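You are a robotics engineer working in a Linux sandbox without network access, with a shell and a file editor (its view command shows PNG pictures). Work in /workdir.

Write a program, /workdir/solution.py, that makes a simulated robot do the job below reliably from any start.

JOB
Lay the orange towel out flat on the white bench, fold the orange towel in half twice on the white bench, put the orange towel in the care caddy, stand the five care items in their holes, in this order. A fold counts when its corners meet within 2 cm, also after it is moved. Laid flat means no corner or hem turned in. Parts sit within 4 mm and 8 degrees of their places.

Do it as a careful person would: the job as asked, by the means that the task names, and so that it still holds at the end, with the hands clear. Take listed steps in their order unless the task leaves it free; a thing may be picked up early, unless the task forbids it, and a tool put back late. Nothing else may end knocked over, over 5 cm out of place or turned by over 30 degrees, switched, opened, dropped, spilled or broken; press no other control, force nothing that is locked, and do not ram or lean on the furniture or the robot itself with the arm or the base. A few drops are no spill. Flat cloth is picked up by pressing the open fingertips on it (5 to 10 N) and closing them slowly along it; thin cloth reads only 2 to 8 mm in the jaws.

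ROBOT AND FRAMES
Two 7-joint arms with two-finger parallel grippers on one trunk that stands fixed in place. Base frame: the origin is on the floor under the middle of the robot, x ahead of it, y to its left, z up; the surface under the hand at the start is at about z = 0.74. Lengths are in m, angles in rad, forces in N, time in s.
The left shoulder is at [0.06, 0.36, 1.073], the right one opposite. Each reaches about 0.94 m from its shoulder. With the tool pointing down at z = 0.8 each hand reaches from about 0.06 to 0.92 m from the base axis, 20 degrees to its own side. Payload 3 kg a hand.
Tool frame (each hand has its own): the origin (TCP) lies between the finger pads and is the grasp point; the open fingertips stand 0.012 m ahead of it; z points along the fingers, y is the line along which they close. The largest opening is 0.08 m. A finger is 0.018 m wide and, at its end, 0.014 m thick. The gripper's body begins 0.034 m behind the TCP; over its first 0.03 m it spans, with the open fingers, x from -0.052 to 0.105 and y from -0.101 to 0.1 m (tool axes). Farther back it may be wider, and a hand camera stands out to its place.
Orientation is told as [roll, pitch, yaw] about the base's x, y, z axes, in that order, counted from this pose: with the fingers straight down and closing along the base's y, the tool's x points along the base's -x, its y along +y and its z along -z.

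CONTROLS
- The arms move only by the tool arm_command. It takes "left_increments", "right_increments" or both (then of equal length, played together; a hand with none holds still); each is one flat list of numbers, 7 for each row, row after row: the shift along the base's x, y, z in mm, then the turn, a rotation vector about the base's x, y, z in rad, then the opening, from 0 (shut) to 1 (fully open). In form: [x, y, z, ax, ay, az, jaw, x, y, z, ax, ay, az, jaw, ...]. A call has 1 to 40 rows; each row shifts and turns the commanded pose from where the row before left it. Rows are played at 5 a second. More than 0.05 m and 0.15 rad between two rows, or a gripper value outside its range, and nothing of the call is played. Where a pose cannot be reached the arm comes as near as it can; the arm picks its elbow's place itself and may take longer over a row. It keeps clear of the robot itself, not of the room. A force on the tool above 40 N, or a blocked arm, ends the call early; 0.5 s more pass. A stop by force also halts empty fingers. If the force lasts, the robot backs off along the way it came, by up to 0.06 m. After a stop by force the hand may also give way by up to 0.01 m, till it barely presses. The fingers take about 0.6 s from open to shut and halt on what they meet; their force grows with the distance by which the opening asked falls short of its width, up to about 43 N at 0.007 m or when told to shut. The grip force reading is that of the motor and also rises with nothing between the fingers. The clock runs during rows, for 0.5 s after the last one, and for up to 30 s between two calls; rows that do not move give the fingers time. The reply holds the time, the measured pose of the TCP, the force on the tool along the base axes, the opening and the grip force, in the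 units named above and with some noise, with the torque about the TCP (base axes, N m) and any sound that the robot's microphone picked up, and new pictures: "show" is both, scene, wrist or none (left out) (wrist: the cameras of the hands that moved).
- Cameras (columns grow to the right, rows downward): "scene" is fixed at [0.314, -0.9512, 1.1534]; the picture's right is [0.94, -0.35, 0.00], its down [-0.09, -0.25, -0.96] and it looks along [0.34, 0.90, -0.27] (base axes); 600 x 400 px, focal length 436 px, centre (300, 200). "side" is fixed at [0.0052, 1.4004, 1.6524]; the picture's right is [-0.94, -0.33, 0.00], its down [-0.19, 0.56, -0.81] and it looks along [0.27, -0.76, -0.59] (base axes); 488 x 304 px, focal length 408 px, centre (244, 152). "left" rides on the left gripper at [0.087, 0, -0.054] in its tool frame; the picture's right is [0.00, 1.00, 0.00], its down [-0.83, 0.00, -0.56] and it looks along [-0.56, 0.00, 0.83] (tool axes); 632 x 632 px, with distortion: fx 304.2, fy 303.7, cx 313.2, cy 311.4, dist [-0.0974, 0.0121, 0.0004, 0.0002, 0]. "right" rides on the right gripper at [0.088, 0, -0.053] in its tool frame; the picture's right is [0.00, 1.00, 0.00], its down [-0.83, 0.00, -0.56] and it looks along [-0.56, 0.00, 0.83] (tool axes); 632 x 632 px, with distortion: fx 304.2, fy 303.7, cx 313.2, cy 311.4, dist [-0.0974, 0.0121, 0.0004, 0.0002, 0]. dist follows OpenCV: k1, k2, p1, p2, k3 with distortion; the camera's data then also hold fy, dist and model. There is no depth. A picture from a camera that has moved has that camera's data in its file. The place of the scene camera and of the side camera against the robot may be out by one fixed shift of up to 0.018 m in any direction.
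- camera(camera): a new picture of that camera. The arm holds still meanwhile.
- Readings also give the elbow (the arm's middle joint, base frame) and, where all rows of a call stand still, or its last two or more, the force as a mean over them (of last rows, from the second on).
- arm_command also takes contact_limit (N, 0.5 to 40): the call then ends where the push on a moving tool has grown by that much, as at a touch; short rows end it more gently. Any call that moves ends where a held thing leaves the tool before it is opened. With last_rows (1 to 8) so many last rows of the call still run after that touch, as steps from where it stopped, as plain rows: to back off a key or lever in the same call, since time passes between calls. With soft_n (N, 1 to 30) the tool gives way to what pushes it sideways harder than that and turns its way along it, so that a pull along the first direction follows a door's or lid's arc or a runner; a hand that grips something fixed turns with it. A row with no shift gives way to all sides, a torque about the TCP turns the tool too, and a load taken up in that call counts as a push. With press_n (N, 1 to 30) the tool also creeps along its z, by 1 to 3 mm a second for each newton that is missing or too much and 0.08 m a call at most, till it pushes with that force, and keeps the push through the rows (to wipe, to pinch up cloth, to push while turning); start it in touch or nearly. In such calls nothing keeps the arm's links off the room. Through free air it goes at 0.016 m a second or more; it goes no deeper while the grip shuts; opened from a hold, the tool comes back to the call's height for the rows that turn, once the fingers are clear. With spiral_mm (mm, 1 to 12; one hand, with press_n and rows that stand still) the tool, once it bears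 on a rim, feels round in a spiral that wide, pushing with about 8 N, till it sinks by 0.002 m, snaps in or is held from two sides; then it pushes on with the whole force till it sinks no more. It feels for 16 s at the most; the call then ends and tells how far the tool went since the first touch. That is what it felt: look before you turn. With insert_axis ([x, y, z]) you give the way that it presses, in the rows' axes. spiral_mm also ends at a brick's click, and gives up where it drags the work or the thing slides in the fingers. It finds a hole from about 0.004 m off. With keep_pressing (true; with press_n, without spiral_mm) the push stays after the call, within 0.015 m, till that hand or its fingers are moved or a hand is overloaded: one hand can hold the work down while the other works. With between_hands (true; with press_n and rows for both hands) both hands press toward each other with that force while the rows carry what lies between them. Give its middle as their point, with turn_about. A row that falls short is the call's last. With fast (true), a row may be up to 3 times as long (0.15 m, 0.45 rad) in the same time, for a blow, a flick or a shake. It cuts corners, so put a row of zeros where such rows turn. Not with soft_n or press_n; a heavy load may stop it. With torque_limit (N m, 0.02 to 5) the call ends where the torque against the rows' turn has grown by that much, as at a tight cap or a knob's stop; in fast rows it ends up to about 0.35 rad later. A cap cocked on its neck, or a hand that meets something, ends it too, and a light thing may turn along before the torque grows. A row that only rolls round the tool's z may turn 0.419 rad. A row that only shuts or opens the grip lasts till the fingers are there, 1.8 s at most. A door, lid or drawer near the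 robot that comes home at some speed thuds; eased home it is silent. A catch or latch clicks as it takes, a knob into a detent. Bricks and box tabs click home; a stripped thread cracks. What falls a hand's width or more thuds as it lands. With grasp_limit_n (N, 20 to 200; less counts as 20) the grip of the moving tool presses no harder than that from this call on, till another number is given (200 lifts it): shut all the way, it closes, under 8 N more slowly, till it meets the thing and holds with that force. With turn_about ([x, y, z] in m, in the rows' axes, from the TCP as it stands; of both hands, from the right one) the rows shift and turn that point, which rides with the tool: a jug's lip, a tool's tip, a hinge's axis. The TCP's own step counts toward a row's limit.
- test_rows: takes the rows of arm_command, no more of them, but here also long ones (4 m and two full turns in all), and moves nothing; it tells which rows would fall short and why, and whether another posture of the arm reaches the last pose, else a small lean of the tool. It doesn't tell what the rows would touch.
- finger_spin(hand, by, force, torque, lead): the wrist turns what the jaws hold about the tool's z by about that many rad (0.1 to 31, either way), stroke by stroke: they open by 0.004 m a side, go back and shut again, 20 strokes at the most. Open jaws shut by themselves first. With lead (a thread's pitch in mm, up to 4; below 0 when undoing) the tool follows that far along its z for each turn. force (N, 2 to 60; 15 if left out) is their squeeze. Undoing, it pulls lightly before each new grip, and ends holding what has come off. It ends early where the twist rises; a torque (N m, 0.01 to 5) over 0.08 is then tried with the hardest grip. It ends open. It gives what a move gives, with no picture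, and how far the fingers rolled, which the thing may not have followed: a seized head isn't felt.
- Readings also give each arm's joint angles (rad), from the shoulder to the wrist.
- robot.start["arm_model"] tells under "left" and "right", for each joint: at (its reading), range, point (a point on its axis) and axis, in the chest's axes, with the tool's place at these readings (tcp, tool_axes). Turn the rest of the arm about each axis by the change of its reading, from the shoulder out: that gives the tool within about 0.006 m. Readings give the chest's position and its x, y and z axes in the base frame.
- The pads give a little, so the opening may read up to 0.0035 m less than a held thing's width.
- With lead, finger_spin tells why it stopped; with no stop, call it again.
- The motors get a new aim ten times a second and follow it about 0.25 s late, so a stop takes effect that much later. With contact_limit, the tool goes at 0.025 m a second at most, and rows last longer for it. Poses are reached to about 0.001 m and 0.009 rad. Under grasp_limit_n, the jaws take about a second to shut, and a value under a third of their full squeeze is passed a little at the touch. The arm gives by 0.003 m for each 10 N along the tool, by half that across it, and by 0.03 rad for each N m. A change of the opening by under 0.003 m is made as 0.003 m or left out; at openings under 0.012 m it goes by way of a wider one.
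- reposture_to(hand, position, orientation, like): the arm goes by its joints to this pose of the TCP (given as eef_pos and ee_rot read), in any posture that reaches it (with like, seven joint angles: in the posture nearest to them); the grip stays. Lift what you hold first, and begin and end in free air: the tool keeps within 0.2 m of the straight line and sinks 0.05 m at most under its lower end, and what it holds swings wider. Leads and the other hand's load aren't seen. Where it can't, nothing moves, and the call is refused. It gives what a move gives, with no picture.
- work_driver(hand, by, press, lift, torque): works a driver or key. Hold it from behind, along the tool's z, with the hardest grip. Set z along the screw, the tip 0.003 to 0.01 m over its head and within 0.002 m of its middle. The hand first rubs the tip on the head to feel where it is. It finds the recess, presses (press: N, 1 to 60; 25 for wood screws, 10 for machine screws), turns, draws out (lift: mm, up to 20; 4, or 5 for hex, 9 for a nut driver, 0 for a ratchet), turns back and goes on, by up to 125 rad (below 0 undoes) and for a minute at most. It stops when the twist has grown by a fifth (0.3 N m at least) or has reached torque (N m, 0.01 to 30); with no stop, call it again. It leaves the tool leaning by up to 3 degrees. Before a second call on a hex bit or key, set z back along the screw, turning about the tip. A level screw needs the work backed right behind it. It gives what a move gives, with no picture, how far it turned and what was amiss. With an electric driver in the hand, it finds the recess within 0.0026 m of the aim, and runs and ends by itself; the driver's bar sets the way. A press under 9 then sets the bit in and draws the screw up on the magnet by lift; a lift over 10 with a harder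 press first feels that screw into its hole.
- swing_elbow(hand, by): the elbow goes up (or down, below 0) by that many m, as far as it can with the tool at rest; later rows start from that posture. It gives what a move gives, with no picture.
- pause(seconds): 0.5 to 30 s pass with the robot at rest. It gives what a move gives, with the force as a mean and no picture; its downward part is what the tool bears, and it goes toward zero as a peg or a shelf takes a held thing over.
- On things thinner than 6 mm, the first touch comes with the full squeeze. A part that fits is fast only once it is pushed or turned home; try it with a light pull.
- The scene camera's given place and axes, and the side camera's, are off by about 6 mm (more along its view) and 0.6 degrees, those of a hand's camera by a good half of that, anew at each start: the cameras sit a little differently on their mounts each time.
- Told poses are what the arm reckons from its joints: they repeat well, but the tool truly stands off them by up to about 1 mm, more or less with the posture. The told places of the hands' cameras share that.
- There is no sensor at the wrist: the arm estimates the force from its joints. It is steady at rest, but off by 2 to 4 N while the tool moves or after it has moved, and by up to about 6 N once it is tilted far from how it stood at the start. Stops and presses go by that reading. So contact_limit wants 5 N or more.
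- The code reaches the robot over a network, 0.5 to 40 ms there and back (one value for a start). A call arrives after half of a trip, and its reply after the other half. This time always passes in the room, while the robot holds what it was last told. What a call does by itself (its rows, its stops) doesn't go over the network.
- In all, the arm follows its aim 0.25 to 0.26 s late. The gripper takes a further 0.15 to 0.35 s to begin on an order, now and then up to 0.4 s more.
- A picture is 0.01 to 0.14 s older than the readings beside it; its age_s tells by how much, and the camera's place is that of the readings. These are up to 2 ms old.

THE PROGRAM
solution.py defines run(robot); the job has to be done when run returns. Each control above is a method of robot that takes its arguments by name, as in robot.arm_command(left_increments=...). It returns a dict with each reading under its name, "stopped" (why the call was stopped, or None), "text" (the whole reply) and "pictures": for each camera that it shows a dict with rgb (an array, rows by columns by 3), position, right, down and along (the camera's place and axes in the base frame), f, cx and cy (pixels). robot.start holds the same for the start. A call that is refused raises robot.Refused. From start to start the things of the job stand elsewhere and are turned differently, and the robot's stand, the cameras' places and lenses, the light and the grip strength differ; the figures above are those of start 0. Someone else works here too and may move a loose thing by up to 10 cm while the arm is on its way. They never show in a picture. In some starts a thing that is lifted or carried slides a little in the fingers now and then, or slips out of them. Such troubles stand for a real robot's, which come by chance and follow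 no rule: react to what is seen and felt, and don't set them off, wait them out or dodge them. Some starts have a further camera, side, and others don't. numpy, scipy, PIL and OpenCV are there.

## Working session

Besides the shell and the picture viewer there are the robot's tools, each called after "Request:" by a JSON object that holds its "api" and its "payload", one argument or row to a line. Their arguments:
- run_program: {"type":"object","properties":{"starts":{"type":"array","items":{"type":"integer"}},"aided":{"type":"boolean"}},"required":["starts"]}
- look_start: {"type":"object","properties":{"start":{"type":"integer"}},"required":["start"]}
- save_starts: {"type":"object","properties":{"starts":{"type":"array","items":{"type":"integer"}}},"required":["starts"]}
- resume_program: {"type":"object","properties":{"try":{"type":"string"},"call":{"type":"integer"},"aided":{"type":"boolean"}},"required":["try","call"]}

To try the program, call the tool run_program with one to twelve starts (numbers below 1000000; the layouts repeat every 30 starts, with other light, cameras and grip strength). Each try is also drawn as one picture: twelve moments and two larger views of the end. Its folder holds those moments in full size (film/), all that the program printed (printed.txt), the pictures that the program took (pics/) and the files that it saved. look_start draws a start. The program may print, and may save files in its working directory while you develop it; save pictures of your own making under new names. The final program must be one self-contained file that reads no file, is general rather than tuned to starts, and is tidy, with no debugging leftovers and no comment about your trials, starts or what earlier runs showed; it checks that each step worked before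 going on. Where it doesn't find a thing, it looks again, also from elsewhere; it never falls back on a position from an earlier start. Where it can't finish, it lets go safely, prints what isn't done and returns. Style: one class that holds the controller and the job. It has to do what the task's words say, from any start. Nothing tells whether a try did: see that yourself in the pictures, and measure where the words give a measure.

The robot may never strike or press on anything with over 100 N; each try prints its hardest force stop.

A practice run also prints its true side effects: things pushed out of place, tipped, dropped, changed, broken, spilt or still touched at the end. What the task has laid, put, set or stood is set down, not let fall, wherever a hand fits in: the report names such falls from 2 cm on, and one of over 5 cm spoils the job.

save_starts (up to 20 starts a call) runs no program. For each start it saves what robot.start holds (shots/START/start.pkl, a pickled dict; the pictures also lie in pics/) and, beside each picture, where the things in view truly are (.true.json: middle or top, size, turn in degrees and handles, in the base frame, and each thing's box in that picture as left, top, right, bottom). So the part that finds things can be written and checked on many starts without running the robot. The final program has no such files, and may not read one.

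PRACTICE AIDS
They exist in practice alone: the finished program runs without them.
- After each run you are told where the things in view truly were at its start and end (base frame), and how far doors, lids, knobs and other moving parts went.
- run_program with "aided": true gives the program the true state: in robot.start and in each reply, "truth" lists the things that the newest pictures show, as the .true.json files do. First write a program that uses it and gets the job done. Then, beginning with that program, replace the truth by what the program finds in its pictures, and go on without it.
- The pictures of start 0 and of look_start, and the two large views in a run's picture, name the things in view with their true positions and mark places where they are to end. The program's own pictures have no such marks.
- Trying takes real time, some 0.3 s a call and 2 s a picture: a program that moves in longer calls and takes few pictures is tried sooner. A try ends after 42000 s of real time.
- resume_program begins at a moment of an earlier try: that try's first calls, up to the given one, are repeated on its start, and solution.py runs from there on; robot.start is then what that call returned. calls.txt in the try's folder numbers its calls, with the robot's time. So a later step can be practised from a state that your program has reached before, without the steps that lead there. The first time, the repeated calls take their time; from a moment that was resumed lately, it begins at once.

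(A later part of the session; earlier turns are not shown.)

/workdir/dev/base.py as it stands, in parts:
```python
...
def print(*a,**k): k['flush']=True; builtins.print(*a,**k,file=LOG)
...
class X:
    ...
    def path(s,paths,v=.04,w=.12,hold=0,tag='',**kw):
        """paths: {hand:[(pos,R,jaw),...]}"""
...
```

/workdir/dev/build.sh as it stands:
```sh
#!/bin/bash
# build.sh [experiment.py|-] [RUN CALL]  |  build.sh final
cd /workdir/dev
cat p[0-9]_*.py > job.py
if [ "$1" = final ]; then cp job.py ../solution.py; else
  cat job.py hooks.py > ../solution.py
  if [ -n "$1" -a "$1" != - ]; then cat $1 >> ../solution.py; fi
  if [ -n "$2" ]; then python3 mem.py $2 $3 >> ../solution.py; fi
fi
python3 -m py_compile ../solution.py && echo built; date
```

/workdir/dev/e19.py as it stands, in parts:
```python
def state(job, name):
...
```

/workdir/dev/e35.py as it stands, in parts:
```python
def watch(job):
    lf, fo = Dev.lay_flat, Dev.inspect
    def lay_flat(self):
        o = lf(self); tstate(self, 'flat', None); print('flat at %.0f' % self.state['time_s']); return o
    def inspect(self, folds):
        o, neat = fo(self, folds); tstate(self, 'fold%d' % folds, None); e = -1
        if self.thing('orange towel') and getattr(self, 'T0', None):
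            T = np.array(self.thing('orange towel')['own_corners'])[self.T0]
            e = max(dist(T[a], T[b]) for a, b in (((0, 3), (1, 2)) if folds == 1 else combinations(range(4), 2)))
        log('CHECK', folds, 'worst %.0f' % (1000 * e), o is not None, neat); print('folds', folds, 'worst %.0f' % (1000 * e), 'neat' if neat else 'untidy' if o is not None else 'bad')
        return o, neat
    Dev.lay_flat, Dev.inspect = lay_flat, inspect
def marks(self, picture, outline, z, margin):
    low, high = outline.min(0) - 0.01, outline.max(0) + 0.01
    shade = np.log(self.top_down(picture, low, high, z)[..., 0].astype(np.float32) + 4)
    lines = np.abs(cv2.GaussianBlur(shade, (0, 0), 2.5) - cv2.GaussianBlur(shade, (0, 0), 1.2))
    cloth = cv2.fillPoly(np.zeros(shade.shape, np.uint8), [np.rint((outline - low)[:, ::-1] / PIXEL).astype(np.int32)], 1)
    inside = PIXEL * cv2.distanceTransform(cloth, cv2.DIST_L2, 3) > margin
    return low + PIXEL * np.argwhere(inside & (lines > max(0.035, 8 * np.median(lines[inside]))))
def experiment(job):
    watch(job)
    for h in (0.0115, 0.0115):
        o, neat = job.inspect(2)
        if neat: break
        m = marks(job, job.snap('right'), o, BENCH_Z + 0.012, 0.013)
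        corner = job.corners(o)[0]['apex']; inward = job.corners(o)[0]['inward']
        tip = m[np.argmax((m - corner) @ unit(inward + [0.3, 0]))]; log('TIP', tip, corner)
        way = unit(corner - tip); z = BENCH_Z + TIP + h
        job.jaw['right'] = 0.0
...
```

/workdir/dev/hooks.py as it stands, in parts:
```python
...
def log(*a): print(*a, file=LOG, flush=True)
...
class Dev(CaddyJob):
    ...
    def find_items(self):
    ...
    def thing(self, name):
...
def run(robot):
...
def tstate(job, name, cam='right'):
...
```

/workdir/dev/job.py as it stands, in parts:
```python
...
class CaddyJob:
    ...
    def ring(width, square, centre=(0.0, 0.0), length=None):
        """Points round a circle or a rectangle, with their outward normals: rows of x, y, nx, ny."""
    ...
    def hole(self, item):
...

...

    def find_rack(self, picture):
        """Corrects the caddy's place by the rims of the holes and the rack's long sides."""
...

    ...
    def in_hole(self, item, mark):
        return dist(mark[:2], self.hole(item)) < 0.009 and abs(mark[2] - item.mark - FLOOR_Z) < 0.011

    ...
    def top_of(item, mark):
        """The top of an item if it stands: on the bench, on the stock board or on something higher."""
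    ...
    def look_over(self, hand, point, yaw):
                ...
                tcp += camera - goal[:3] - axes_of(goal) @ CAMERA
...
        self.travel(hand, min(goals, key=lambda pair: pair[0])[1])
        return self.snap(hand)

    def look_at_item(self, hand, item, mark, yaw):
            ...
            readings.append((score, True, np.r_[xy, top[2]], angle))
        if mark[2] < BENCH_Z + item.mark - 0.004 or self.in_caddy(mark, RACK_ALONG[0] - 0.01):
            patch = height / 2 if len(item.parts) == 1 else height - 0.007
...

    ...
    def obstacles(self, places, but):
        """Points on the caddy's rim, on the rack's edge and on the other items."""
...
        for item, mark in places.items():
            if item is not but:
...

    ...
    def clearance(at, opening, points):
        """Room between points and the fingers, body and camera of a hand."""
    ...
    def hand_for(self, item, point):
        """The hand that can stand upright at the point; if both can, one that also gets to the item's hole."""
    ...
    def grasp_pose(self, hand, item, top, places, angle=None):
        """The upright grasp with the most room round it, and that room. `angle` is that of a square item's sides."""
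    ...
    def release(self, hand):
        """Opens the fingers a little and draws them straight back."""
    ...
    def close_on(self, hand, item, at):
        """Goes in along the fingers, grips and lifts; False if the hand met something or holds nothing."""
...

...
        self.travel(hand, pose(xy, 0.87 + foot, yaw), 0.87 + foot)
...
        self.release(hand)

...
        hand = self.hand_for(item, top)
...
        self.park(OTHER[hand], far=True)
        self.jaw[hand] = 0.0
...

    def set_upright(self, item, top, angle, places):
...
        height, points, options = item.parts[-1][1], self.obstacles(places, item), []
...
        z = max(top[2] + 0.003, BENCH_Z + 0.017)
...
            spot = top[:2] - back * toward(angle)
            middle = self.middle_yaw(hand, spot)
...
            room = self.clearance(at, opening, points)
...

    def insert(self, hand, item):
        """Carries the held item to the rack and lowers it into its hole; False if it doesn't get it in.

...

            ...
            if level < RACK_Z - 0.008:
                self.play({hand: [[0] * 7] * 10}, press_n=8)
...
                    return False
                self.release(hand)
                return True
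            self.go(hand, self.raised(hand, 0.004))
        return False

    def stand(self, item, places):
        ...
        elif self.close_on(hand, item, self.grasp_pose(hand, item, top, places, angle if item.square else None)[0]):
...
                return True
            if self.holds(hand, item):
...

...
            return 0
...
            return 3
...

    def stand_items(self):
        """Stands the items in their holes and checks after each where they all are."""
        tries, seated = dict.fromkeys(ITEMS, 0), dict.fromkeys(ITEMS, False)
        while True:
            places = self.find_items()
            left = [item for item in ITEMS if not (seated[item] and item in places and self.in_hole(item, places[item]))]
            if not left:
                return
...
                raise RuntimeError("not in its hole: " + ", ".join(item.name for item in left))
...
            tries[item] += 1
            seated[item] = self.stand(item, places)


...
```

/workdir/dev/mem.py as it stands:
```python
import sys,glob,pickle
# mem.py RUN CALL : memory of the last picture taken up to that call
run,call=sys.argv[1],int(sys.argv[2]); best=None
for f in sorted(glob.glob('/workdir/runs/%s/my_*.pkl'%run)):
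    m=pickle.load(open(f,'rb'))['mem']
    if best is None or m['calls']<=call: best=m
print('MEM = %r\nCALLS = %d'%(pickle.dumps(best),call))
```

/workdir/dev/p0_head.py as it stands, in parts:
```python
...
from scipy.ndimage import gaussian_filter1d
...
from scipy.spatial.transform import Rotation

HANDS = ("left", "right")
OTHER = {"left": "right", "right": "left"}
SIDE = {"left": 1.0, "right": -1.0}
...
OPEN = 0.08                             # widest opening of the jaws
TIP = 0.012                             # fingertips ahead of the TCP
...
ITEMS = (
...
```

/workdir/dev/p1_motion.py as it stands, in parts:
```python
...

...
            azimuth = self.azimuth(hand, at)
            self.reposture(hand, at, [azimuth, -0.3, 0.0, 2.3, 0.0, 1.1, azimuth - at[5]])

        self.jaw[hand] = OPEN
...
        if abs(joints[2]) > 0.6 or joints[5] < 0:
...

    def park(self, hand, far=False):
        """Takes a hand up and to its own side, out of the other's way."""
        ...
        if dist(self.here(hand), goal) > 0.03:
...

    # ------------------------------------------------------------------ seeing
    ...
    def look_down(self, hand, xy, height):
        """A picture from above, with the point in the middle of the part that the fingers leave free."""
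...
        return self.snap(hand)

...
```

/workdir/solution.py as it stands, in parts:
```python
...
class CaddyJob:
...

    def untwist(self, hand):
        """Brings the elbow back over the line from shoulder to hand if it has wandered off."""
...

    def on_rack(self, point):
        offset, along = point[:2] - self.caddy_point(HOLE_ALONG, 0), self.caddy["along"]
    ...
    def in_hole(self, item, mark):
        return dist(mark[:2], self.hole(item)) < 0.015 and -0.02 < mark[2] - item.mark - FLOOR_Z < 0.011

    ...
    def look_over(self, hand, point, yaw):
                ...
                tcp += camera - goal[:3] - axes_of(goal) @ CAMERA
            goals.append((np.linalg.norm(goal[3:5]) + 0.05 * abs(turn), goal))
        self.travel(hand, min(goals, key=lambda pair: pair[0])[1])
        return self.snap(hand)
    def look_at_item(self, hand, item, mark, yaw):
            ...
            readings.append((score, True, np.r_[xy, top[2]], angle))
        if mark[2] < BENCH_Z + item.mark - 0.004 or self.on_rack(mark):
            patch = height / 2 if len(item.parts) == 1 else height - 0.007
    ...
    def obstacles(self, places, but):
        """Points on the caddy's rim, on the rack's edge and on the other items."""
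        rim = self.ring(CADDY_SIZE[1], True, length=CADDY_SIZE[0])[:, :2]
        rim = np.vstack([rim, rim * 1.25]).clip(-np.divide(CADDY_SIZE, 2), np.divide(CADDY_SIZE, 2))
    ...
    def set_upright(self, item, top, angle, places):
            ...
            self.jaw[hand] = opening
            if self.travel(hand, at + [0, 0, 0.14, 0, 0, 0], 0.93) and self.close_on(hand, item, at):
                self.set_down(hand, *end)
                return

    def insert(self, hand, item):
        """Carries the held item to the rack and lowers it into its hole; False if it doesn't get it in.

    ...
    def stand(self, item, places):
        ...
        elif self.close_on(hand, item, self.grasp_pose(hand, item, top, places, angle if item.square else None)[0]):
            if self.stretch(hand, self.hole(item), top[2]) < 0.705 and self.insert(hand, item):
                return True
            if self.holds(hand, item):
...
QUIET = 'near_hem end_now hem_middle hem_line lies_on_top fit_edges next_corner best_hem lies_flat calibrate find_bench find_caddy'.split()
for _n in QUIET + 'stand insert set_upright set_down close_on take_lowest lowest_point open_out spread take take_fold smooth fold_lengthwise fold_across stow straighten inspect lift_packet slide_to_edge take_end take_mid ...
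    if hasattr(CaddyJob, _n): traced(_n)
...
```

```bash
cd /workdir/dev; cp p5_items.py old_p5_v2.txt; cp p1_motion.py old_p1_v1.txt; grep -n "untwist" p*.py; grep -n "LEAN" p3_fold.py; python3 - <<'E'
def sub(path, pairs):
    s=open(path).read()
    for a,b in pairs:
        if isinstance(a,tuple):
            i=s.index(a[0]); j=s.index(a[1],i); s=s[:i]+b+s[j:]
        else:
            assert s.count(a)==1,(a,s.count(a)); s=s.replace(a,b)
    open(path,'w').write(s)
sub('p1_motion.py',[
(('    def untwist','    def park'),'''    def station(self, hand, goal):
        """Takes an empty hand to a pose in free air; by its joints if the way is barred or the elbow has wandered off."""
        def unfold(at):
            azimuth = self.azimuth(hand, at)
            self.reposture(hand, at, [azimuth, -0.3, 0.0, 2.3, 0.0, 1.1, azimuth - at[5]])

        self.jaw[hand] = OPEN
        if not self.travel(hand, goal) and self.here(hand)[2] > BENCH_Z + 0.15:
            unfold(goal)
        joints = self.state[hand + "_joint angles"]
        if abs(joints[2]) > 0.6 or joints[5] < 0:
            unfold(self.here(hand))

'''),
('''            self.jaw[hand] = OPEN
            self.travel(hand, goal)
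            self.untwist(hand)
''','''            self.station(hand, goal)
'''),
('''        self.jaw[hand] = OPEN
        self.travel(hand, pose((xy[0] + 0.06, xy[1]), BENCH_Z + height - 0.03, 0.0, (-0.3, 0.0)))
        self.untwist(hand)
''','''        self.station(hand, pose((xy[0] + 0.06, xy[1]), BENCH_Z + height - 0.03, 0.0, (-0.3, 0.0)))
'''),
])
sub('p5_items.py',[
(('    def on_rack','    def find_rack'),'''    def in_caddy(self, point, start=-CADDY_SIZE[0] / 2):
        """Whether a point lies over the caddy, and farther along it than `start`."""
        offset, along = point[:2] - self.caddy["middle"], self.caddy["along"]
        return start < offset @ along < CADDY_SIZE[0] / 2 + 0.007 and abs(cross(along, offset)) < CADDY_SIZE[1] / 2 + 0.005

'''),
('or self.on_rack(mark):','or self.in_caddy(mark, RACK_ALONG[0] - 0.01):'),
('< 0.015 and -0.02 < mark[2] - item.mark - FLOOR_Z < 0.011','< 0.009 and abs(mark[2] - item.mark - FLOOR_Z) < 0.011'),
('''            goals.append((np.linalg.norm(goal[3:5]) + 0.05 * abs(turn), goal))
''','''            cramped = max(0.28 - dist(goal[:2], self.shoulder[OTHER[hand]][:2]), 0)
            goals.append((np.linalg.norm(goal[3:5]) + 0.05 * abs(turn) + 5 * cramped, goal))
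'''),
(('        rim = self.ring(CADDY_SIZE[1]','        for item, mark in places.items():'),'''        points = [[*self.caddy_point(RACK_ALONG[0], y), RACK_Z] for y in np.linspace(-0.11, 0.11, 40)]
        for inset, share, side in product((0.0, 0.005), np.linspace(-1, 1, 50), (-1, 1)):
            half = np.divide(CADDY_SIZE, 2) - inset
            points += [[*self.caddy_point(*half * way), BENCH_Z + CADDY_HEIGHT] for way in ((share, side), (side, share))]
'''),
(('    def set_down','    def insert'),'''    def set_down(self, hand, foot, yaw=None, tilt=0.0):
        """Puts the held item, whose foot is that far under the TCP, on the free bench right of the caddy."""
        xy = np.array([self.near_x + 0.2, self.wall_y() - 0.25] if tilt else [self.near_x + 0.12, self.wall_y() - 0.115])
        yaw = self.azimuth(hand, xy) - SIDE[hand] * np.pi / 2 if yaw is None else yaw
        self.travel(hand, pose(xy, 0.87 + foot, yaw), 0.87 + foot)
        self.go(hand, *[tilted(xy, z + foot, yaw, tilt) for z in (0.85, BENCH_Z + 0.025)], step=0.03)
        if self.width(hand) > 0.01:
            self.go(hand, tilted(xy, BENCH_Z + TIP, yaw, tilt), step=0.005, contact_limit=6)
        self.release(hand)

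    def draw_out(self, item, top, angle, points):
        """Presses the shut fingertips on a lying item that is hemmed in, and rolls or draws it to where there is room."""
        (start, end, width), height = item.parts[0], item.parts[-1][1]
        axis = top[:2] - np.outer(np.linspace(0, height, 5), toward(angle))
        way = max(toward(angle + np.arange(8) * np.pi / 4).T,
                  key=lambda way: np.sqrt(cdist(axis + 0.02 * way, points[:, :2]).min(1)).sum())
        spot = top[:2] - (height - (start + end) / 2) * toward(angle) + 0.003 * way
        hand = self.hand_for(item, top)
        at = pose(spot, top[2] + width / 2 + TIP, self.yaw_for(hand, spot, toward(angle), self.middle_yaw(hand, spot)))
        self.park(OTHER[hand], far=True)
        self.jaw[hand] = 0.0
        if self.travel(hand, at + [0, 0, 0.08, 0, 0, 0], 0.93) and self.go(hand, at + [0, 0, 0.02, 0, 0, 0], step=0.02):
            self.go(hand, at - [0, 0, 0.01, 0, 0, 0], step=0.003, contact_limit=5)
            self.play({hand: [[*4 * way, 0, 0, 0, 0, 0]] * 8}, press_n=5)
        self.go(hand, self.raised(hand, 0.1), step=0.025)

    def set_upright(self, item, top, angle, places):
        """One step toward standing a lying item up: room is made, it is carried to the free bench, or it is turned."""
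        height, points, options = item.parts[-1][1], self.obstacles(places, item), []
        if item.square and np.cos(angle) < 0:       # the two ends of a block are alike
            top, angle = top - np.r_[height * toward(angle), 0], angle + np.pi
        z = max(top[2] + 0.003, BENCH_Z + 0.017)
        # the hand, how far from the top it grips, whether it is turned round, and how far its fingers lean to the foot
        grasps = [("right", 0.009, 0, 0.65), *product(HANDS, (0.012, 0.04, height - 0.012), (0, 1), [0.0])]
        for hand, back, turned, lean in grasps:
            spot = top[:2] - back * toward(angle)
            middle = self.middle_yaw(hand, spot)
            at = tilted(spot, z, middle + wrap(angle + turned * np.pi - middle), -lean)
            opening = max(w for a, b, w in item.parts if a - 0.015 < height - back < b + 0.015) + 0.014
            room = self.clearance(at, opening, points)
            if (room > (0.003 if lean else -0.002) and abs(at[5] - middle) < 2.6
                    and 0.215 < self.stretch(hand, spot, z, at[3:5] @ toward(self.azimuth(hand, spot))) < 0.7):
                end = (height - back, None, np.pi / 2 - lean) if lean else (0.02, -SIDE[hand] * turned * np.pi)
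                options.append((lean + min(room, 0.006) - 0.02 * abs(back - 0.04), hand, at, opening, end))
        for _, hand, at, opening, end in sorted(options, key=lambda option: -option[0])[:2]:
            self.park(OTHER[hand], far=True)
            self.jaw[hand] = opening
            if self.travel(hand, at + [0, 0, 0.14, 0, 0, 0], 0.93):
                if self.close_on(hand, item, at):
                    return self.set_down(hand, *end)
                if self.jaw[hand] != opening:       # the fingers shut, so the item may have shifted
                    return None
        return self.draw_out(item, top, angle, points)

'''),
('''                self.play({hand: [[0] * 7] * 10}, press_n=8)
                self.release(hand)
                return True
''','''                self.play({hand: [[0] * 7] * 10}, press_n=8)
                if self.here(hand)[2] - foot < FLOOR_Z - 0.0055:        # it hangs askew, beside the hole
                    return False
                self.release(hand)
                return True
'''),
('''            if self.stretch(hand, self.hole(item), top[2]) < 0.705 and self.insert(hand, item):
''','''            # what has fallen into the caddy may lean there, and is first stood on the bench
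            if not self.in_caddy(top) and self.stretch(hand, self.hole(item), top[2]) < 0.705 and self.insert(hand, item):
'''),
(('    def stand_items','            seated[item] = self.stand'),'''    def turn_of(self, item, places):
        """Low for an item that is in the way of the others, then for one that stands with room round it."""
        mark = places[item]
        if self.in_caddy(mark) or mark[1] < self.caddy["middle"][1]:
            return 0
        top = self.top_of(item, mark)
        if mark[2] < BENCH_Z + item.mark - 0.012:
            return 3
        return 1 if self.grasp_pose(self.hand_for(item, top), item, top, places)[1] > 0.003 else 2

    def stand_items(self):
        """Stands the items in their holes and checks after each where they all are."""
        tries, seated = dict.fromkeys(ITEMS, 0), dict.fromkeys(ITEMS, False)
        while True:
            places = self.find_items()
            left = [item for item in ITEMS if not (seated[item] and item in places and self.in_hole(item, places[item]))]
            if not left:
                return
            choice = [item for item in left if item in places and tries[item] < 14]
            if not choice:
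                raise RuntimeError("not in its hole: " + ", ".join(item.name for item in left))
            item = min(choice, key=lambda item: (tries[item] // 7, self.turn_of(item, places)))
            tries[item] += 1
'''),
])
sub('p0_head.py',[('from scipy.spatial.transform','from scipy.spatial.distance import cdist\nfrom scipy.spatial.transform')])
E
sed -i "s/'stand insert set_upright/'stand insert turn_back_ears brush draw_out set_upright/" hooks.py; cat p[0-9]_*.py > job.py; python3 -m pyflakes job.py 2>&1 | head
```

```text
p1_motion.py:109:    def untwist(self, hand):
p1_motion.py:122:            self.untwist(hand)
p1_motion.py:139:        self.untwist(hand)
131:        if left is None or not (carry(left - flap * way, (-0.09, 0.12, LEAN), (-0.053, 0.075, LEAN))
python3.13: No module named pyflakes
```

```bash
cd /workdir/dev; cat > sub.py <<'E'
def sub(path, pairs):
    s=open(path).read()
    for a,b in pairs:
        if isinstance(a,tuple):
            i=s.index(a[0]); j=s.index(a[1],i); s=s[:i]+b+s[j:]
        else:
            assert s.count(a)==1,(a,s.count(a)); s=s.replace(a,b)
    open(path,'w').write(s)
E
python3 - <<'E'
from sub import sub
sub('p5_items.py',[
(('            if self.travel(hand, at + [0, 0, 0.14','    def insert'),'''            if self.travel(hand, at + [0, 0, 0.14, 0, 0, 0], 0.93) and self.close_on(hand, item, at):
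                self.set_down(hand, *end)
                return
        self.draw_out(item, top, angle, points)

'''),
('''            self.go(hand, at - [0, 0, 0.01, 0, 0, 0], step=0.003, contact_limit=5)
            self.play({hand: [[*4 * way, 0, 0, 0, 0, 0]] * 8}, press_n=5)
''','''            self.go(hand, at - [0, 0, 0.014, 0, 0, 0], step=0.003, contact_limit=5)
            if self.here(hand)[2] > at[2] - 0.009:
                self.play({hand: [[*4 * way, 0, 0, 0, 0, 0]] * 8}, press_n=5)
'''),
])
w='''def watch(job):
    lf, fo = Dev.lay_flat, Dev.inspect
    def lay_flat(self):
        self.rounds = getattr(self, 'rounds', 0) + 1
        if self.rounds > ROUNDS: raise RuntimeError('dev cap')
        o = lf(self); tstate(self, 'flat', None); print('flat at %.0f' % self.state['time_s']); return o
    def inspect(self, folds):
        o, seams = fo(self, folds); tstate(self, 'fold%d' % folds, None); e = -1
        if self.thing('orange towel') and getattr(self, 'T0', None):
            T = np.array(self.thing('orange towel')['own_corners'])[self.T0]
            e = max(dist(T[a], T[b]) for a, b in (((0, 3), (1, 2)) if folds == 1 else combinations(range(4), 2)))
        v = 'bad' if o is None else 's%d' % len(seams)
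        log('CHECK', folds, 'worst %.0f' % (1000 * e), v); print('f%d:%.0f' % (folds, 1000 * e), v, end='; ')
        return o, seams
    Dev.lay_flat, Dev.inspect = lay_flat, inspect
def drop_some(job, rng, count):
    ins = Dev.insert; drops = [ITEMS[k] for k in rng.permutation(5)[:count]]
    def insert(self, hand, item):
        if item not in drops: return ins(self, hand, item)
        drops.remove(item); foot = item.parts[-1][1] - item.grip
        if not self.go(hand, np.r_[self.here(hand)[:2], 0.85 + foot, self.here(hand)[3:]]): return False
        goal = self.aloft(hand, self.caddy_point(0.065, -SIDE[hand] * 0.075), 0.85 + foot, heading(self.caddy["along"]) - SIDE[hand] * np.pi / 2)
        at = self.here(hand); part = rng.uniform(0, 0.9); n = int(dist(at[:3], goal[:3]) / 0.04) + 2; d = (goal - at) / n
        self.play({hand: [[*(1000 * d[:3]), 0, 0, float(np.clip(d[5], -.14, .14)), 0 if k < int(part * n) - 1 else 0.05] for k in range(n)] + [[0] * 6 + [0.05]] * 8}); self.jaw[hand] = 0.05
        log('DROP', item.name, part); print('drop', item.name[:5], '%.1f' % part, end='; ')
        return False
    Dev.insert = insert
'''
open('watch.txt','w').write(w)
open('e36.py','w').write(w+'''ROUNDS = 2
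def experiment(job):
    global LEAN
    seed = int(1e4 * job.here('left')[0]) + int(1e4 * job.here('right')[1]); rng = np.random.default_rng(abs(seed))
    LEAN = (0.0, 0.3)[seed % 2]; print('LEAN', LEAN, end='; '); log('LEAN', LEAN)
    watch(job); drop_some(job, rng, 2)
    job.run()
    tstate(job, 'end', 'left')
''')
E
./build.sh e36.py; python3 - <<'E'
import sys; sys.path.insert(0,'/workdir/dev')
from util import *
# dry check of the new item code on a stored hemmed-in case
d=load(files('064_start493/my_*_look_at_item.pkl')[1]); j=d['job']; j.state={}
calls=[]
j.park=lambda *a,**k:None; j.travel=lambda *a,**k:(calls.append(('travel',a[:2])),True)[1]; j.close_on=lambda *a:(calls.append(('close',a[0],a[2])),False)[1]
j.go=lambda *a,**k:True; j.here=lambda h:np.array([.4,0,.8,0,0,0]); j.play=lambda r,**k:calls.append(('play',list(r.values())[0][0])); j.raised=lambda h,b:j.here(h)
j.set_upright(ITEMS[0],np.array([0.396,0.05,0.765]),2.967,{})
print(j.caddy); [print(c) for c in calls]
E
```

```text
built
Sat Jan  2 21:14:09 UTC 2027
{'middle': array([ 0.4435, -0.048 ]), 'along': array([1., 0.])}
('travel', ('left', array([ 0.4556,  0.0364,  0.875 ,  0.    ,  0.    , -1.7454])))
('play', [np.float64(-0.6948279933562136), np.float64(-3.939189518117728), 0, 0, 0, 0, 0])
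```

Request:
{"api": "run_program", "payload": {
  "starts": [510,511,512,513,516,520,523,524,526,528,530,531],
  "aided": true
}}

```text
start 510: the program ran to its end; ended at 926 s after 520 calls; force stops 2, the hardest at 50 N; side effects: none; picture: runs/069_start510/film.png
truly, at the start (base frame, m): orange towel middle [0.44, -0.198, 0.761], its own corners [[0.451, -0.31, 0.747], [0.416, -0.243, 0.741], [0.533, -0.151, 0.754], [0.415, -0.204, 0.741]], 19% lying open; white bench top [0.64, 0.179, 0.74], turned 90.0 degrees; care caddy top [0.415, 0.154, 0.744], turned 90.0 degrees; green solution bottle middle [0.492, 0.349, 0.794], turned -90.0 degrees; mini whitener bottle middle [0.306, 0.349, 0.788], turned -90.0 degrees; round dauber brush middle [0.552, 0.349, 0.79], turned -90.0 degrees; suede eraser middle [0.428, 0.349, 0.779], turned -90.0 degrees; cedar block middle [0.366, 0.349, 0.775], turned -90.0 degrees; stock board middle [0.43, 0.349, 0.744], turned -90.0 degrees; care caddy middle [0.445, 0.154, 0.758], turned -90.0 degrees; folded grey shorts middle [0.436, 0.579, 0.764], turned -89.0 degrees; folded black shorts middle [0.428, 0.576, 0.748], turned -91.0 degrees; blue work shorts middle [0.862, 0.533, 0.768], its own corners (two of the hem, then the upper outer ends) [[0.907, 0.486, 0.741], [0.894, 0.594, 0.741], [0.912, 0.584, 0.764], [0.949, 0.532, 0.743]], the middle of its top edge [0.868, 0.623, 0.776], 24% lying open
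truly, at the end (base frame, m): orange towel middle [0.427, 0.156, 0.748], its own corners [[0.511, 0.231, 0.745], [0.513, 0.23, 0.746], [0.519, 0.236, 0.753], [0.516, 0.227, 0.757]], 26% lying open; white bench top [0.64, 0.179, 0.74], turned 90.0 degrees; care caddy top [0.415, 0.154, 0.744], turned 90.0 degrees; green solution bottle middle [0.571, 0.242, 0.79], turned -131.0 degrees; mini whitener bottle middle [0.571, 0.193, 0.784], turned -112.0 degrees; round dauber brush middle [0.486, 0.259, 0.754], turned 93.0 degrees; suede eraser middle [0.57, 0.113, 0.775], turned 179.0 degrees; cedar block middle [0.57, 0.063, 0.771], turned 90.0 degrees; folded grey shorts middle [0.436, 0.579, 0.764], turned -89.0 degrees; folded black shorts middle [0.428, 0.576, 0.748], turned -91.0 degrees
LEAN 0.3; flat at 181
f1:13 s0; f2:17 s1228; f2:17 s0; f2:17 s0; drop suede 0.2; drop round 0.5; Not done: stand the care items in their holes (not in its hole: round dauber brush).

start 511: the program ran to its end; ended at 1278 s after 681 calls; force stops 1, the hardest at 40 N; side effects: none; picture: runs/069_start511/film.png
truly, at the start (base frame, m): orange towel middle [0.44, -0.277, 0.762], its own corners [[0.516, -0.359, 0.751], [0.44, -0.328, 0.741], [0.47, -0.169, 0.741], [0.424, -0.34, 0.745]], 16% lying open; white bench top [0.64, 0.079, 0.74], turned 90.0 degrees; care caddy top [0.415, 0.054, 0.744], turned 90.0 degrees; green solution bottle middle [0.492, 0.249, 0.794], turned -90.0 degrees; mini whitener bottle middle [0.306, 0.249, 0.788], turned -90.0 degrees; round dauber brush middle [0.552, 0.249, 0.79], turned -90.0 degrees; suede eraser middle [0.428, 0.249, 0.779], turned -90.0 degrees; cedar block middle [0.366, 0.249, 0.775],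 turned -90.0 degrees; care caddy middle [0.445, 0.054, 0.758], turned -90.0 degrees; stock board middle [0.43, 0.249, 0.744], turned -90.0 degrees; folded grey shorts middle [0.436, 0.479, 0.764], turned -89.0 degrees
truly, at the end (base frame, m): orange towel middle [0.427, 0.054, 0.748], its own corners [[0.521, 0.122, 0.747], [0.52, 0.12, 0.745], [0.519, 0.122, 0.751], [0.523, 0.122, 0.75]], 25% lying open; white bench top [0.64, 0.079, 0.74], turned 90.0 degrees; care caddy top [0.415, 0.054, 0.744], turned 90.0 degrees; green solution bottle middle [0.57, 0.142, 0.79], turned -129.0 degrees; mini whitener bottle middle [0.57, 0.093, 0.784], turned -113.0 degrees; round dauber brush middle [0.472, 0.159, 0.754], turned -98.0 degrees; suede eraser middle [0.571, 0.014, 0.775], turned -90.0 degrees; cedar block middle [0.571, -0.035, 0.771], turned 0.0 degrees; folded grey shorts middle [0.436, 0.479, 0.764], turned -89.0 degrees; folded black shorts middle [0.428, 0.476, 0.748], turned -91.0 degrees
LEAN 0.0; flat at 517
f1:7 s0; f2:13 s0; f2:10 s0; drop cedar 0.0; drop round 0.4; Not done: stand the care items in their holes (not in its hole: round dauber brush).

start 512: the program ran to its end; ended at 920 s after 462 calls; force stops 0; side effects: none; picture: runs/069_start512/film.png
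truly, at the start (base frame, m): orange towel middle [0.547, -0.396, 0.761], its own corners [[0.556, -0.505, 0.747], [0.524, -0.436, 0.741], [0.602, -0.331, 0.771], [0.499, -0.419, 0.741]], 24% lying open; white bench top [0.69, -0.021, 0.74], turned 90.0 degrees; care caddy top [0.465, -0.046, 0.744], turned 90.0 degrees; green solution bottle middle [0.542, 0.149, 0.794], turned -90.0 degrees; mini whitener bottle middle [0.356, 0.149, 0.788], turned -90.0 degrees; round dauber brush middle [0.602, 0.149, 0.79], turned -90.0 degrees; suede eraser middle [0.491, 0.152, 0.779], turned -153.0 degrees; cedar block middle [0.416, 0.149, 0.775], turned -90.0 degrees; care caddy middle [0.495, -0.046, 0.758], turned -90.0 degrees; stock board middle [0.48, 0.149, 0.744], turned -90.0 degrees; folded grey shorts middle [0.486, 0.379, 0.764], turned -89.0 degrees; blue work shorts middle [0.912, 0.333, 0.768], its own corners (two of the hem, then the upper outer ends) [[0.957, 0.286, 0.741], [0.944, 0.395, 0.741], [0.962, 0.384, 0.764], [1.0, 0.332, 0.743]], the middle of its top edge [0.919, 0.423, 0.776], 24% lying open; folded black shorts middle [0.478, 0.376, 0.748], turned -91.0 degrees
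truly, at the end (base frame, m): orange towel middle [0.48, -0.043, 0.748], its own corners [[0.57, 0.029, 0.745], [0.573, 0.028, 0.746], [0.575, 0.029, 0.747], [0.572, 0.028, 0.753]], 27% lying open; white bench top [0.69, -0.021, 0.74], turned 90.0 degrees; care caddy top [0.465, -0.047, 0.744], turned 90.0 degrees; green solution bottle middle [0.62, 0.04, 0.79], turned 121.0 degrees; mini whitener bottle middle [0.621, -0.007, 0.784], turned -90.0 degrees; round dauber brush middle [0.621, -0.047, 0.786], turned -113.0 degrees; suede eraser middle [0.621, -0.086, 0.775], turned 90.0 degrees; cedar block middle [0.62, -0.137, 0.771], turned -90.0 degrees; folded grey shorts middle [0.486, 0.379, 0.764], turned -89.0 degrees; folded black shorts middle [0.478, 0.376, 0.748], turned -91.0 degrees
LEAN 0.0; flat at 282
f1:7 s0; f2:13 s952; f2:12 s0; f2:8 s0; drop green 0.2; drop cedar 0.1; Done: the folded towel is in the caddy and the five care items stand in their holes.

start 513: the program ran to its end; ended at 1008 s after 517 calls; force stops 0; side effects: none; picture: runs/069_start513/film.png
truly, at the start (base frame, m): orange towel middle [0.416, -0.301, 0.764], its own corners [[0.49, -0.395, 0.753], [0.424, -0.368, 0.742], [0.441, -0.169, 0.741], [0.397, -0.345, 0.741]], 18% lying open; white bench top [0.64, 0.029, 0.74], turned 90.0 degrees; care caddy top [0.415, 0.004, 0.744], turned 90.0 degrees; green solution bottle middle [0.492, 0.199, 0.794], turned -90.0 degrees; mini whitener bottle middle [0.306, 0.199, 0.788], turned -90.0 degrees; round dauber brush middle [0.552, 0.199, 0.79], turned -90.0 degrees; suede eraser middle [0.441, 0.197, 0.779], turned 171.0 degrees; cedar block middle [0.366, 0.199, 0.775], turned -90.0 degrees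; stock board middle [0.43, 0.199, 0.744], turned -90.0 degrees; care caddy middle [0.445, 0.004, 0.758], turned -90.0 degrees; folded grey shorts middle [0.436, 0.429, 0.764], turned -89.0 degrees; folded black shorts middle [0.428, 0.426, 0.748], turned -91.0 degrees
truly, at the end (base frame, m): orange towel middle [0.43, 0.007, 0.748], its own corners [[0.518, 0.081, 0.745], [0.525, 0.077, 0.748], [0.529, 0.076, 0.749], [0.526, 0.075, 0.756]], 27% lying open; white bench top [0.64, 0.029, 0.74], turned 90.0 degrees; care caddy top [0.415, 0.004, 0.744], turned 90.0 degrees; green solution bottle middle [0.569, 0.091, 0.79], turned 106.0 degrees; mini whitener bottle middle [0.57, 0.042, 0.784], turned -113.0 degrees; round dauber brush middle [0.571, 0.003, 0.787], turned -113.0 degrees; suede eraser middle [0.57, -0.036, 0.775], turned -90.0 degrees; cedar block middle [0.571, -0.085, 0.771], turned 90.0 degrees; folded grey shorts middle [0.436, 0.429, 0.764], turned -89.0 degrees; folded black shorts middle [0.428, 0.426, 0.748], turned -91.0 degrees
LEAN 0.3; flat at 246
f1:9 s0; f2:13 s1465; f2:12 s0; f2:15 s0; drop green 0.1; drop suede 0.8; Done: the folded towel is in the caddy and the five care items stand in their holes.

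start 516: the program ran to its end; ended at 970 s after 495 calls; force stops 0; side effects: care whitener on the floor; picture: runs/069_start516/film.png
truly, at the start (base frame, m): orange towel middle [0.435, -0.168, 0.762], its own corners [[0.5, -0.262, 0.747], [0.428, -0.226, 0.741], [0.477, -0.081, 0.76], [0.421, -0.173, 0.741]], 20% lying open; white bench top [0.64, 0.179, 0.74], turned 90.0 degrees; care caddy top [0.415, 0.154, 0.744], turned 90.0 degrees; green solution bottle middle [0.492, 0.349, 0.794], turned -90.0 degrees; mini whitener bottle middle [0.255, 0.273, 0.753], turned 139.0 degrees; round dauber brush middle [0.552, 0.349, 0.79], turned -90.0 degrees; suede eraser middle [0.428, 0.349, 0.779], turned -90.0 degrees; cedar block middle [0.366, 0.349, 0.775], turned -90.0 degrees; care caddy middle [0.445, 0.154, 0.758], turned -90.0 degrees; stock board middle [0.43, 0.349, 0.744], turned -90.0 degrees; folded grey shorts middle [0.436, 0.579, 0.764], turned -89.0 degrees
truly, at the end (base frame, m): orange towel middle [0.42, 0.156, 0.748], its own corners [[0.509, 0.227, 0.745], [0.512, 0.225, 0.745], [0.521, 0.222, 0.753], [0.516, 0.222, 0.758]], 27% lying open; white bench top [0.64, 0.179, 0.74], turned 90.0 degrees; care caddy top [0.416, 0.154, 0.744], turned 90.0 degrees; green solution bottle middle [0.571, 0.242, 0.79], turned -135.0 degrees; mini whitener bottle middle [0.369, 0.398, 0.04], turned -79.0 degrees; round dauber brush middle [0.571, 0.153, 0.786], turned -136.0 degrees; suede eraser middle [0.572, 0.114, 0.775], turned -90.0 degrees; cedar block middle [0.572, 0.066, 0.771], turned 90.0 degrees; folded grey shorts middle [0.436, 0.579, 0.764], turned -89.0 degrees; folded black shorts middle [0.428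, 0.576, 0.748], turned -91.0 degrees
LEAN 0.0; flat at 442
f1:14 s0; f2:18 s1234; f2:16 s0; f2:15 s0; drop cedar 0.3; Not done: stand the care items in their holes (not in its hole: mini whitener bottle).

start 520: the program ran to its end; ended at 967 s after 531 calls; force stops 0; side effects: none; picture: runs/069_start520/film.png
truly, at the start (base frame, m): orange towel middle [0.576, -0.363, 0.762], its own corners [[0.627, -0.463, 0.745], [0.567, -0.425, 0.741], [0.592, -0.228, 0.755], [0.555, -0.412, 0.761]], 23% lying open; white bench top [0.69, -0.021, 0.74], turned 90.0 degrees; care caddy top [0.465, -0.046, 0.744], turned 90.0 degrees; green solution bottle middle [0.542, 0.149, 0.794], turned -90.0 degrees; mini whitener bottle middle [0.335, 0.105, 0.788], turned 180.0 degrees; round dauber brush middle [0.602, 0.149, 0.79], turned -90.0 degrees; suede eraser middle [0.478, 0.149, 0.779], turned -90.0 degrees; cedar block middle [0.416, 0.149, 0.775], turned -90.0 degrees; stock board middle [0.48, 0.149, 0.744], turned -90.0 degrees; care caddy middle [0.495, -0.046, 0.758], turned -90.0 degrees; folded grey shorts middle [0.486, 0.379, 0.764], turned -89.0 degrees; folded black shorts middle [0.478, 0.376, 0.748], turned -91.0 degrees
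truly, at the end (base frame, m): orange towel middle [0.479, -0.046, 0.747], its own corners [[0.57, 0.025, 0.745], [0.574, 0.023, 0.746], [0.577, 0.025, 0.75], [0.569, 0.023, 0.753]], 25% lying open; white bench top [0.69, -0.021, 0.74], turned 90.0 degrees; care caddy top [0.465, -0.046, 0.744], turned 90.0 degrees; green solution bottle middle [0.619, 0.041, 0.79], turned -169.0 degrees; mini whitener bottle middle [0.621, -0.006, 0.784], turned -180.0 degrees; round dauber brush middle [0.539, 0.115, 0.75], turned 92.0 degrees; suede eraser middle [0.621, -0.086, 0.775], turned -90.0 degrees; cedar block middle [0.62, -0.136, 0.771], turned -180.0 degrees; folded grey shorts middle [0.486, 0.379, 0.764], turned -89.0 degrees; folded black shorts middle [0.478, 0.376, 0.748], turned -91.0 degrees
LEAN 0.3; flat at 193
f1:11 s0; f2:16 s944; f2:17 s0; f2:9 s0; drop green 0.7; drop round 0.1; Not done: stand the care items in their holes (not in its hole: round dauber brush).

start 523: the program ran to its end; ended at 1117 s after 568 calls; force stops 0; side effects: none; picture: runs/069_start523/film.png
truly, at the start (base frame, m): orange towel middle [0.525, -0.383, 0.76], its own corners [[0.595, -0.49, 0.743], [0.531, -0.451, 0.741], [0.456, -0.201, 0.741], [0.512, -0.395, 0.741]], 28% lying open; white bench top [0.64, -0.021, 0.74], turned 90.0 degrees; care caddy top [0.415, -0.046, 0.744], turned 90.0 degrees; green solution bottle middle [0.492, 0.149, 0.794], turned -90.0 degrees; mini whitener bottle middle [0.285, 0.151, 0.788], turned 26.0 degrees; round dauber brush middle [0.552, 0.149, 0.79], turned -90.0 degrees; suede eraser middle [0.428, 0.149, 0.779], turned -90.0 degrees; cedar block middle [0.366, 0.149, 0.775], turned -90.0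 degrees; stock board middle [0.43, 0.149, 0.744], turned -90.0 degrees; care caddy middle [0.445, -0.046, 0.758], turned -90.0 degrees; folded grey shorts middle [0.436, 0.379, 0.764], turned -89.0 degrees; folded black shorts middle [0.428, 0.376, 0.748], turned -91.0 degrees
truly, at the end (base frame, m): orange towel middle [0.43, -0.054, 0.748], its own corners [[0.526, 0.016, 0.756], [0.527, 0.013, 0.752], [0.528, 0.011, 0.746], [0.526, 0.007, 0.745]], 27% lying open; white bench top [0.64, -0.021, 0.74], turned 90.0 degrees; care caddy top [0.415, -0.046, 0.744], turned 90.0 degrees; green solution bottle middle [0.571, 0.041, 0.79], turned -86.0 degrees; mini whitener bottle middle [0.57, -0.006, 0.784], turned 27.0 degrees; round dauber brush middle [0.571, -0.046, 0.786], turned -113.0 degrees; suede eraser middle [0.57, -0.086, 0.775], turned 0.0 degrees; cedar block middle [0.571, -0.135, 0.771], turned 0.0 degrees; folded grey shorts middle [0.436, 0.379, 0.764], turned -89.0 degrees; folded black shorts middle [0.428, 0.376, 0.748], turned -91.0 degrees
LEAN 0.3; flat at 351
f1:6 s0; f2:10 s0; f2:15 s0; drop cedar 0.2; drop suede 0.8; Done: the folded towel is in the caddy and the five care items stand in their holes.

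start 524: the program ran to its end; ended at 1087 s after 490 calls; force stops 0; side effects: none; picture: runs/069_start524/film.png
truly, at the start (base frame, m): orange towel middle [0.579, -0.236, 0.764], its own corners [[0.638, -0.328, 0.756], [0.583, -0.293, 0.741], [0.638, -0.18, 0.741], [0.552, -0.272, 0.768]], 17% lying open; white bench top [0.69, 0.129, 0.74], turned 90.0 degrees; care caddy top [0.465, 0.104, 0.744], turned 90.0 degrees; green solution bottle middle [0.542, 0.299, 0.794], turned -90.0 degrees; mini whitener bottle middle [0.356, 0.299, 0.788], turned -90.0 degrees; round dauber brush middle [0.602, 0.299, 0.79], turned -90.0 degrees; suede eraser middle [0.432, 0.308, 0.779], turned -179.0 degrees; cedar block middle [0.332, 0.256, 0.775], turned -2.0 degrees; stock board middle [0.48, 0.299, 0.744], turned -90.0 degrees; care caddy middle [0.495, 0.104, 0.758], turned -90.0 degrees; folded grey shorts middle [0.486, 0.529, 0.764], turned -89.0 degrees; folded black shorts middle [0.478, 0.526, 0.748], turned -91.0 degrees
truly, at the end (base frame, m): orange towel middle [0.488, -0.167, 0.745], its own corners [[0.557, -0.073, 0.741], [0.561, -0.074, 0.742], [0.549, -0.068, 0.745], [0.53, -0.066, 0.751]], 26% lying open; white bench top [0.69, 0.129, 0.74], turned 90.0 degrees; care caddy top [0.465, 0.104, 0.744], turned 90.0 degrees; green solution bottle middle [0.542, 0.299, 0.794], turned -90.0 degrees; mini whitener bottle middle [0.356, 0.299, 0.788], turned -90.0 degrees; round dauber brush middle [0.602, 0.299, 0.79], turned -90.0 degrees; suede eraser middle [0.432, 0.308, 0.779], turned -179.0 degrees; cedar block middle [0.332, 0.256, 0.775], turned -2.0 degrees; folded grey shorts middle [0.486, 0.529, 0.764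], turned -89.0 degrees; folded black shorts middle [0.478, 0.526, 0.748], turned -91.0 degrees
LEAN 0.3; flat at 248
f1:24 s0; f2:39 s1494; f2:25 bad; flat at 920
f1:7 s0; f2:37 s1807; f2:34 s171; f2:20 s182; f2:39 s107; Not done: lay the towel flat, fold it twice and put it in the caddy; stand the care items in their holes (dev cap).

start 526: the program ran to its end; ended at 1183 s after 619 calls; force stops 0; side effects: none; picture: runs/069_start526/film.png
truly, at the start (base frame, m): orange towel middle [0.563, -0.342, 0.762], its own corners [[0.613, -0.437, 0.741], [0.534, -0.394, 0.741], [0.616, -0.251, 0.774], [0.528, -0.396, 0.741]], 20% lying open; white bench top [0.69, -0.021, 0.74], turned 90.0 degrees; care caddy top [0.465, -0.046, 0.744], turned 90.0 degrees; green solution bottle middle [0.542, 0.149, 0.794], turned -90.0 degrees; mini whitener bottle middle [0.356, 0.149, 0.788], turned -90.0 degrees; round dauber brush middle [0.602, 0.149, 0.79], turned -90.0 degrees; suede eraser middle [0.478, 0.149, 0.779], turned -90.0 degrees; cedar block middle [0.416, 0.149, 0.775], turned -90.0 degrees; stock board middle [0.48, 0.149, 0.744], turned -90.0 degrees; care caddy middle [0.495, -0.046, 0.758], turned -90.0 degrees; folded grey shorts middle [0.486, 0.379, 0.764], turned -89.0 degrees; folded black shorts middle [0.478, 0.376, 0.748], turned -91.0 degrees
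truly, at the end (base frame, m): orange towel middle [0.477, -0.05, 0.748], its own corners [[0.565, 0.021, 0.746], [0.567, 0.022, 0.748], [0.575, 0.019, 0.75], [0.559, 0.001, 0.763]], 26% lying open; white bench top [0.69, -0.021, 0.74], turned 90.0 degrees; care caddy top [0.465, -0.046, 0.744], turned 90.0 degrees; green solution bottle middle [0.62, 0.041, 0.79], turned -80.0 degrees; mini whitener bottle middle [0.621, -0.008, 0.784], turned -80.0 degrees; round dauber brush middle [0.621, -0.047, 0.787], turned -113.0 degrees; suede eraser middle [0.621, -0.087, 0.775], turned -90.0 degrees; cedar block middle [0.621, -0.136, 0.771], turned 180.0 degrees; folded grey shorts middle [0.486, 0.379, 0.764], turned -89.0 degrees; folded black shorts middle [0.478, 0.376, 0.748], turned -91.0 degrees
LEAN 0.0; flat at 304
f1:26 s0; f2:25 s1153; f2:25 s0; f2:27 s0; drop green 0.7; drop mini  0.8; Done: the folded towel is in the caddy and the five care items stand in their holes.

start 528: the program ran to its end; ended at 1647 s after 825 calls; force stops 0; side effects: none; picture: runs/069_start528/film.png
truly, at the start (base frame, m): orange towel middle [0.589, -0.186, 0.759], its own corners [[0.625, -0.29, 0.741], [0.578, -0.236, 0.741], [0.672, -0.149, 0.755], [0.528, -0.164, 0.741]], 23% lying open; white bench top [0.69, 0.179, 0.74], turned 90.0 degrees; care caddy top [0.465, 0.154, 0.744], turned 90.0 degrees; green solution bottle middle [0.542, 0.349, 0.794], turned -90.0 degrees; mini whitener bottle middle [0.356, 0.349, 0.788], turned -90.0 degrees; round dauber brush middle [0.602, 0.349, 0.79], turned -90.0 degrees; suede eraser middle [0.478, 0.349, 0.779], turned -90.0 degrees; cedar block middle [0.416, 0.349, 0.775], turned -90.0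 degrees; stock board middle [0.48, 0.349, 0.744], turned -90.0 degrees; care caddy middle [0.495, 0.154, 0.758], turned -90.0 degrees; folded grey shorts middle [0.486, 0.579, 0.764], turned -89.0 degrees; folded black shorts middle [0.478, 0.576, 0.748], turned -91.0 degrees
truly, at the end (base frame, m): orange towel middle [0.473, 0.149, 0.749], its own corners [[0.57, 0.217, 0.746], [0.568, 0.225, 0.752], [0.559, 0.224, 0.745], [0.57, 0.205, 0.751]], 26% lying open; white bench top [0.69, 0.179, 0.74], turned 90.0 degrees; care caddy top [0.465, 0.154, 0.744], turned 90.0 degrees; green solution bottle middle [0.621, 0.242, 0.79], turned -9.0 degrees; mini whitener bottle middle [0.621, 0.193, 0.784], turned -98.0 degrees; round dauber brush middle [0.62, 0.154, 0.787], turned -135.0 degrees; suede eraser middle [0.621, 0.115, 0.775], turned -90.0 degrees; cedar block middle [0.621, 0.065, 0.771], turned 0.0 degrees; folded grey shorts middle [0.486, 0.579, 0.764], turned -89.0 degrees; folded black shorts middle [0.478, 0.576, 0.748], turned -91.0 degrees
LEAN 0.0; flat at 906
f1:33 s0; f2:24 s1169; f2:21 s0; f2:24 s0; drop green 0.6; drop cedar 0.8; Done: the folded towel is in the caddy and the five care items stand in their holes.

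start 530: the program ran to its end; ended at 1045 s after 570 calls; force stops 0; side effects: none; picture: runs/069_start530/film.png
truly, at the start (base frame, m): orange towel middle [0.641, -0.363, 0.764], its own corners [[0.681, -0.466, 0.746], [0.618, -0.394, 0.741], [0.705, -0.286, 0.763], [0.61, -0.406, 0.741]], 19% lying open; white bench top [0.74, 0.029, 0.74], turned 90.0 degrees; care caddy top [0.515, 0.004, 0.744], turned 90.0 degrees; green solution bottle middle [0.592, 0.199, 0.794], turned -90.0 degrees; mini whitener bottle middle [0.406, 0.199, 0.788], turned -90.0 degrees; round dauber brush middle [0.652, 0.199, 0.79], turned -90.0 degrees; suede eraser middle [0.528, 0.199, 0.779], turned -90.0 degrees; cedar block middle [0.466, 0.199, 0.775], turned -90.0 degrees; care caddy middle [0.545, 0.004, 0.758], turned -90.0 degrees; stock board middle [0.53, 0.199, 0.744], turned -90.0 degrees
truly, at the end (base frame, m): orange towel middle [0.527, 0.007, 0.748], its own corners [[0.611, 0.083, 0.745], [0.614, 0.084, 0.748], [0.619, 0.083, 0.749], [0.616, 0.081, 0.757]], 26% lying open; white bench top [0.74, 0.029, 0.74], turned 90.0 degrees; care caddy top [0.515, 0.004, 0.744], turned 90.0 degrees; green solution bottle middle [0.669, 0.093, 0.79], turned -112.0 degrees; mini whitener bottle middle [0.669, 0.044, 0.784], turned -134.0 degrees; round dauber brush middle [0.669, 0.004, 0.786], turned -111.0 degrees; suede eraser middle [0.67, -0.036, 0.775], turned -179.0 degrees; cedar block middle [0.67, -0.083, 0.771], turned -90.0 degrees; folded grey shorts middle [0.536, 0.429, 0.764], turned -89.0 degrees; folded black shorts middle [0.528, 0.426, 0.748], turned -91.0 degrees
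LEAN 0.3; flat at 275
f1:13 s0; f2:16 s731; f2:13 s0; f2:13 s0; drop cedar 0.4; drop suede 0.1; Done: the folded towel is in the caddy and the five care items stand in their holes.

start 531: the program ran to its end; ended at 1688 s after 805 calls; force stops 0; side effects: none; picture: runs/069_start531/film.png
truly, at the start (base frame, m): orange towel middle [0.596, -0.22, 0.759], its own corners [[0.604, -0.323, 0.757], [0.562, -0.259, 0.741], [0.68, -0.15, 0.76], [0.52, -0.25, 0.756]], 23% lying open; white bench top [0.69, 0.129, 0.74], turned 90.0 degrees; care caddy top [0.465, 0.104, 0.744], turned 90.0 degrees; green solution bottle middle [0.542, 0.299, 0.794], turned -90.0 degrees; mini whitener bottle middle [0.356, 0.299, 0.788], turned -90.0 degrees; round dauber brush middle [0.602, 0.299, 0.79], turned -90.0 degrees; suede eraser middle [0.478, 0.299, 0.779], turned -90.0 degrees; cedar block middle [0.416, 0.299, 0.775], turned -90.0 degrees; stock board middle [0.48, 0.299, 0.744], turned -90.0 degrees; care caddy middle [0.495, 0.104, 0.758], turned -90.0 degrees; folded grey shorts middle [0.486, 0.529, 0.764], turned -89.0 degrees; folded black shorts middle [0.478, 0.526, 0.748], turned -91.0 degrees
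truly, at the end (base frame, m): orange towel middle [0.483, 0.099, 0.748], its own corners [[0.579, 0.165, 0.746], [0.576, 0.164, 0.745], [0.58, 0.165, 0.757], [0.579, 0.165, 0.755]], 26% lying open; white bench top [0.69, 0.129, 0.74], turned 90.0 degrees; care caddy top [0.465, 0.104, 0.744], turned 90.0 degrees; green solution bottle middle [0.621, 0.193, 0.79], turned -135.0 degrees; mini whitener bottle middle [0.62, 0.143, 0.784], turned 77.0 degrees; round dauber brush middle [0.621, 0.104, 0.787], turned 173.0 degrees; suede eraser middle [0.622, 0.063, 0.775], turned -90.0 degrees; cedar block middle [0.621, 0.015, 0.771], turned 180.0 degrees; folded grey shorts middle [0.486, 0.529, 0.764], turned -89.0 degrees; folded black shorts middle [0.478, 0.526, 0.748], turned -91.0 degrees
LEAN 0.0; flat at 301
f1:7 s0; f2:21 s1171; f2:40 s132; f2:40 s85; f2:40 s103; flat at 1098
f1:9 s0; f2:36 s86; f2:36 s41; f2:34 s25; f2:13 s0; drop mini  0.2; drop round 0.2; Done: the folded towel is in the caddy and the five care items stand in their holes.
```

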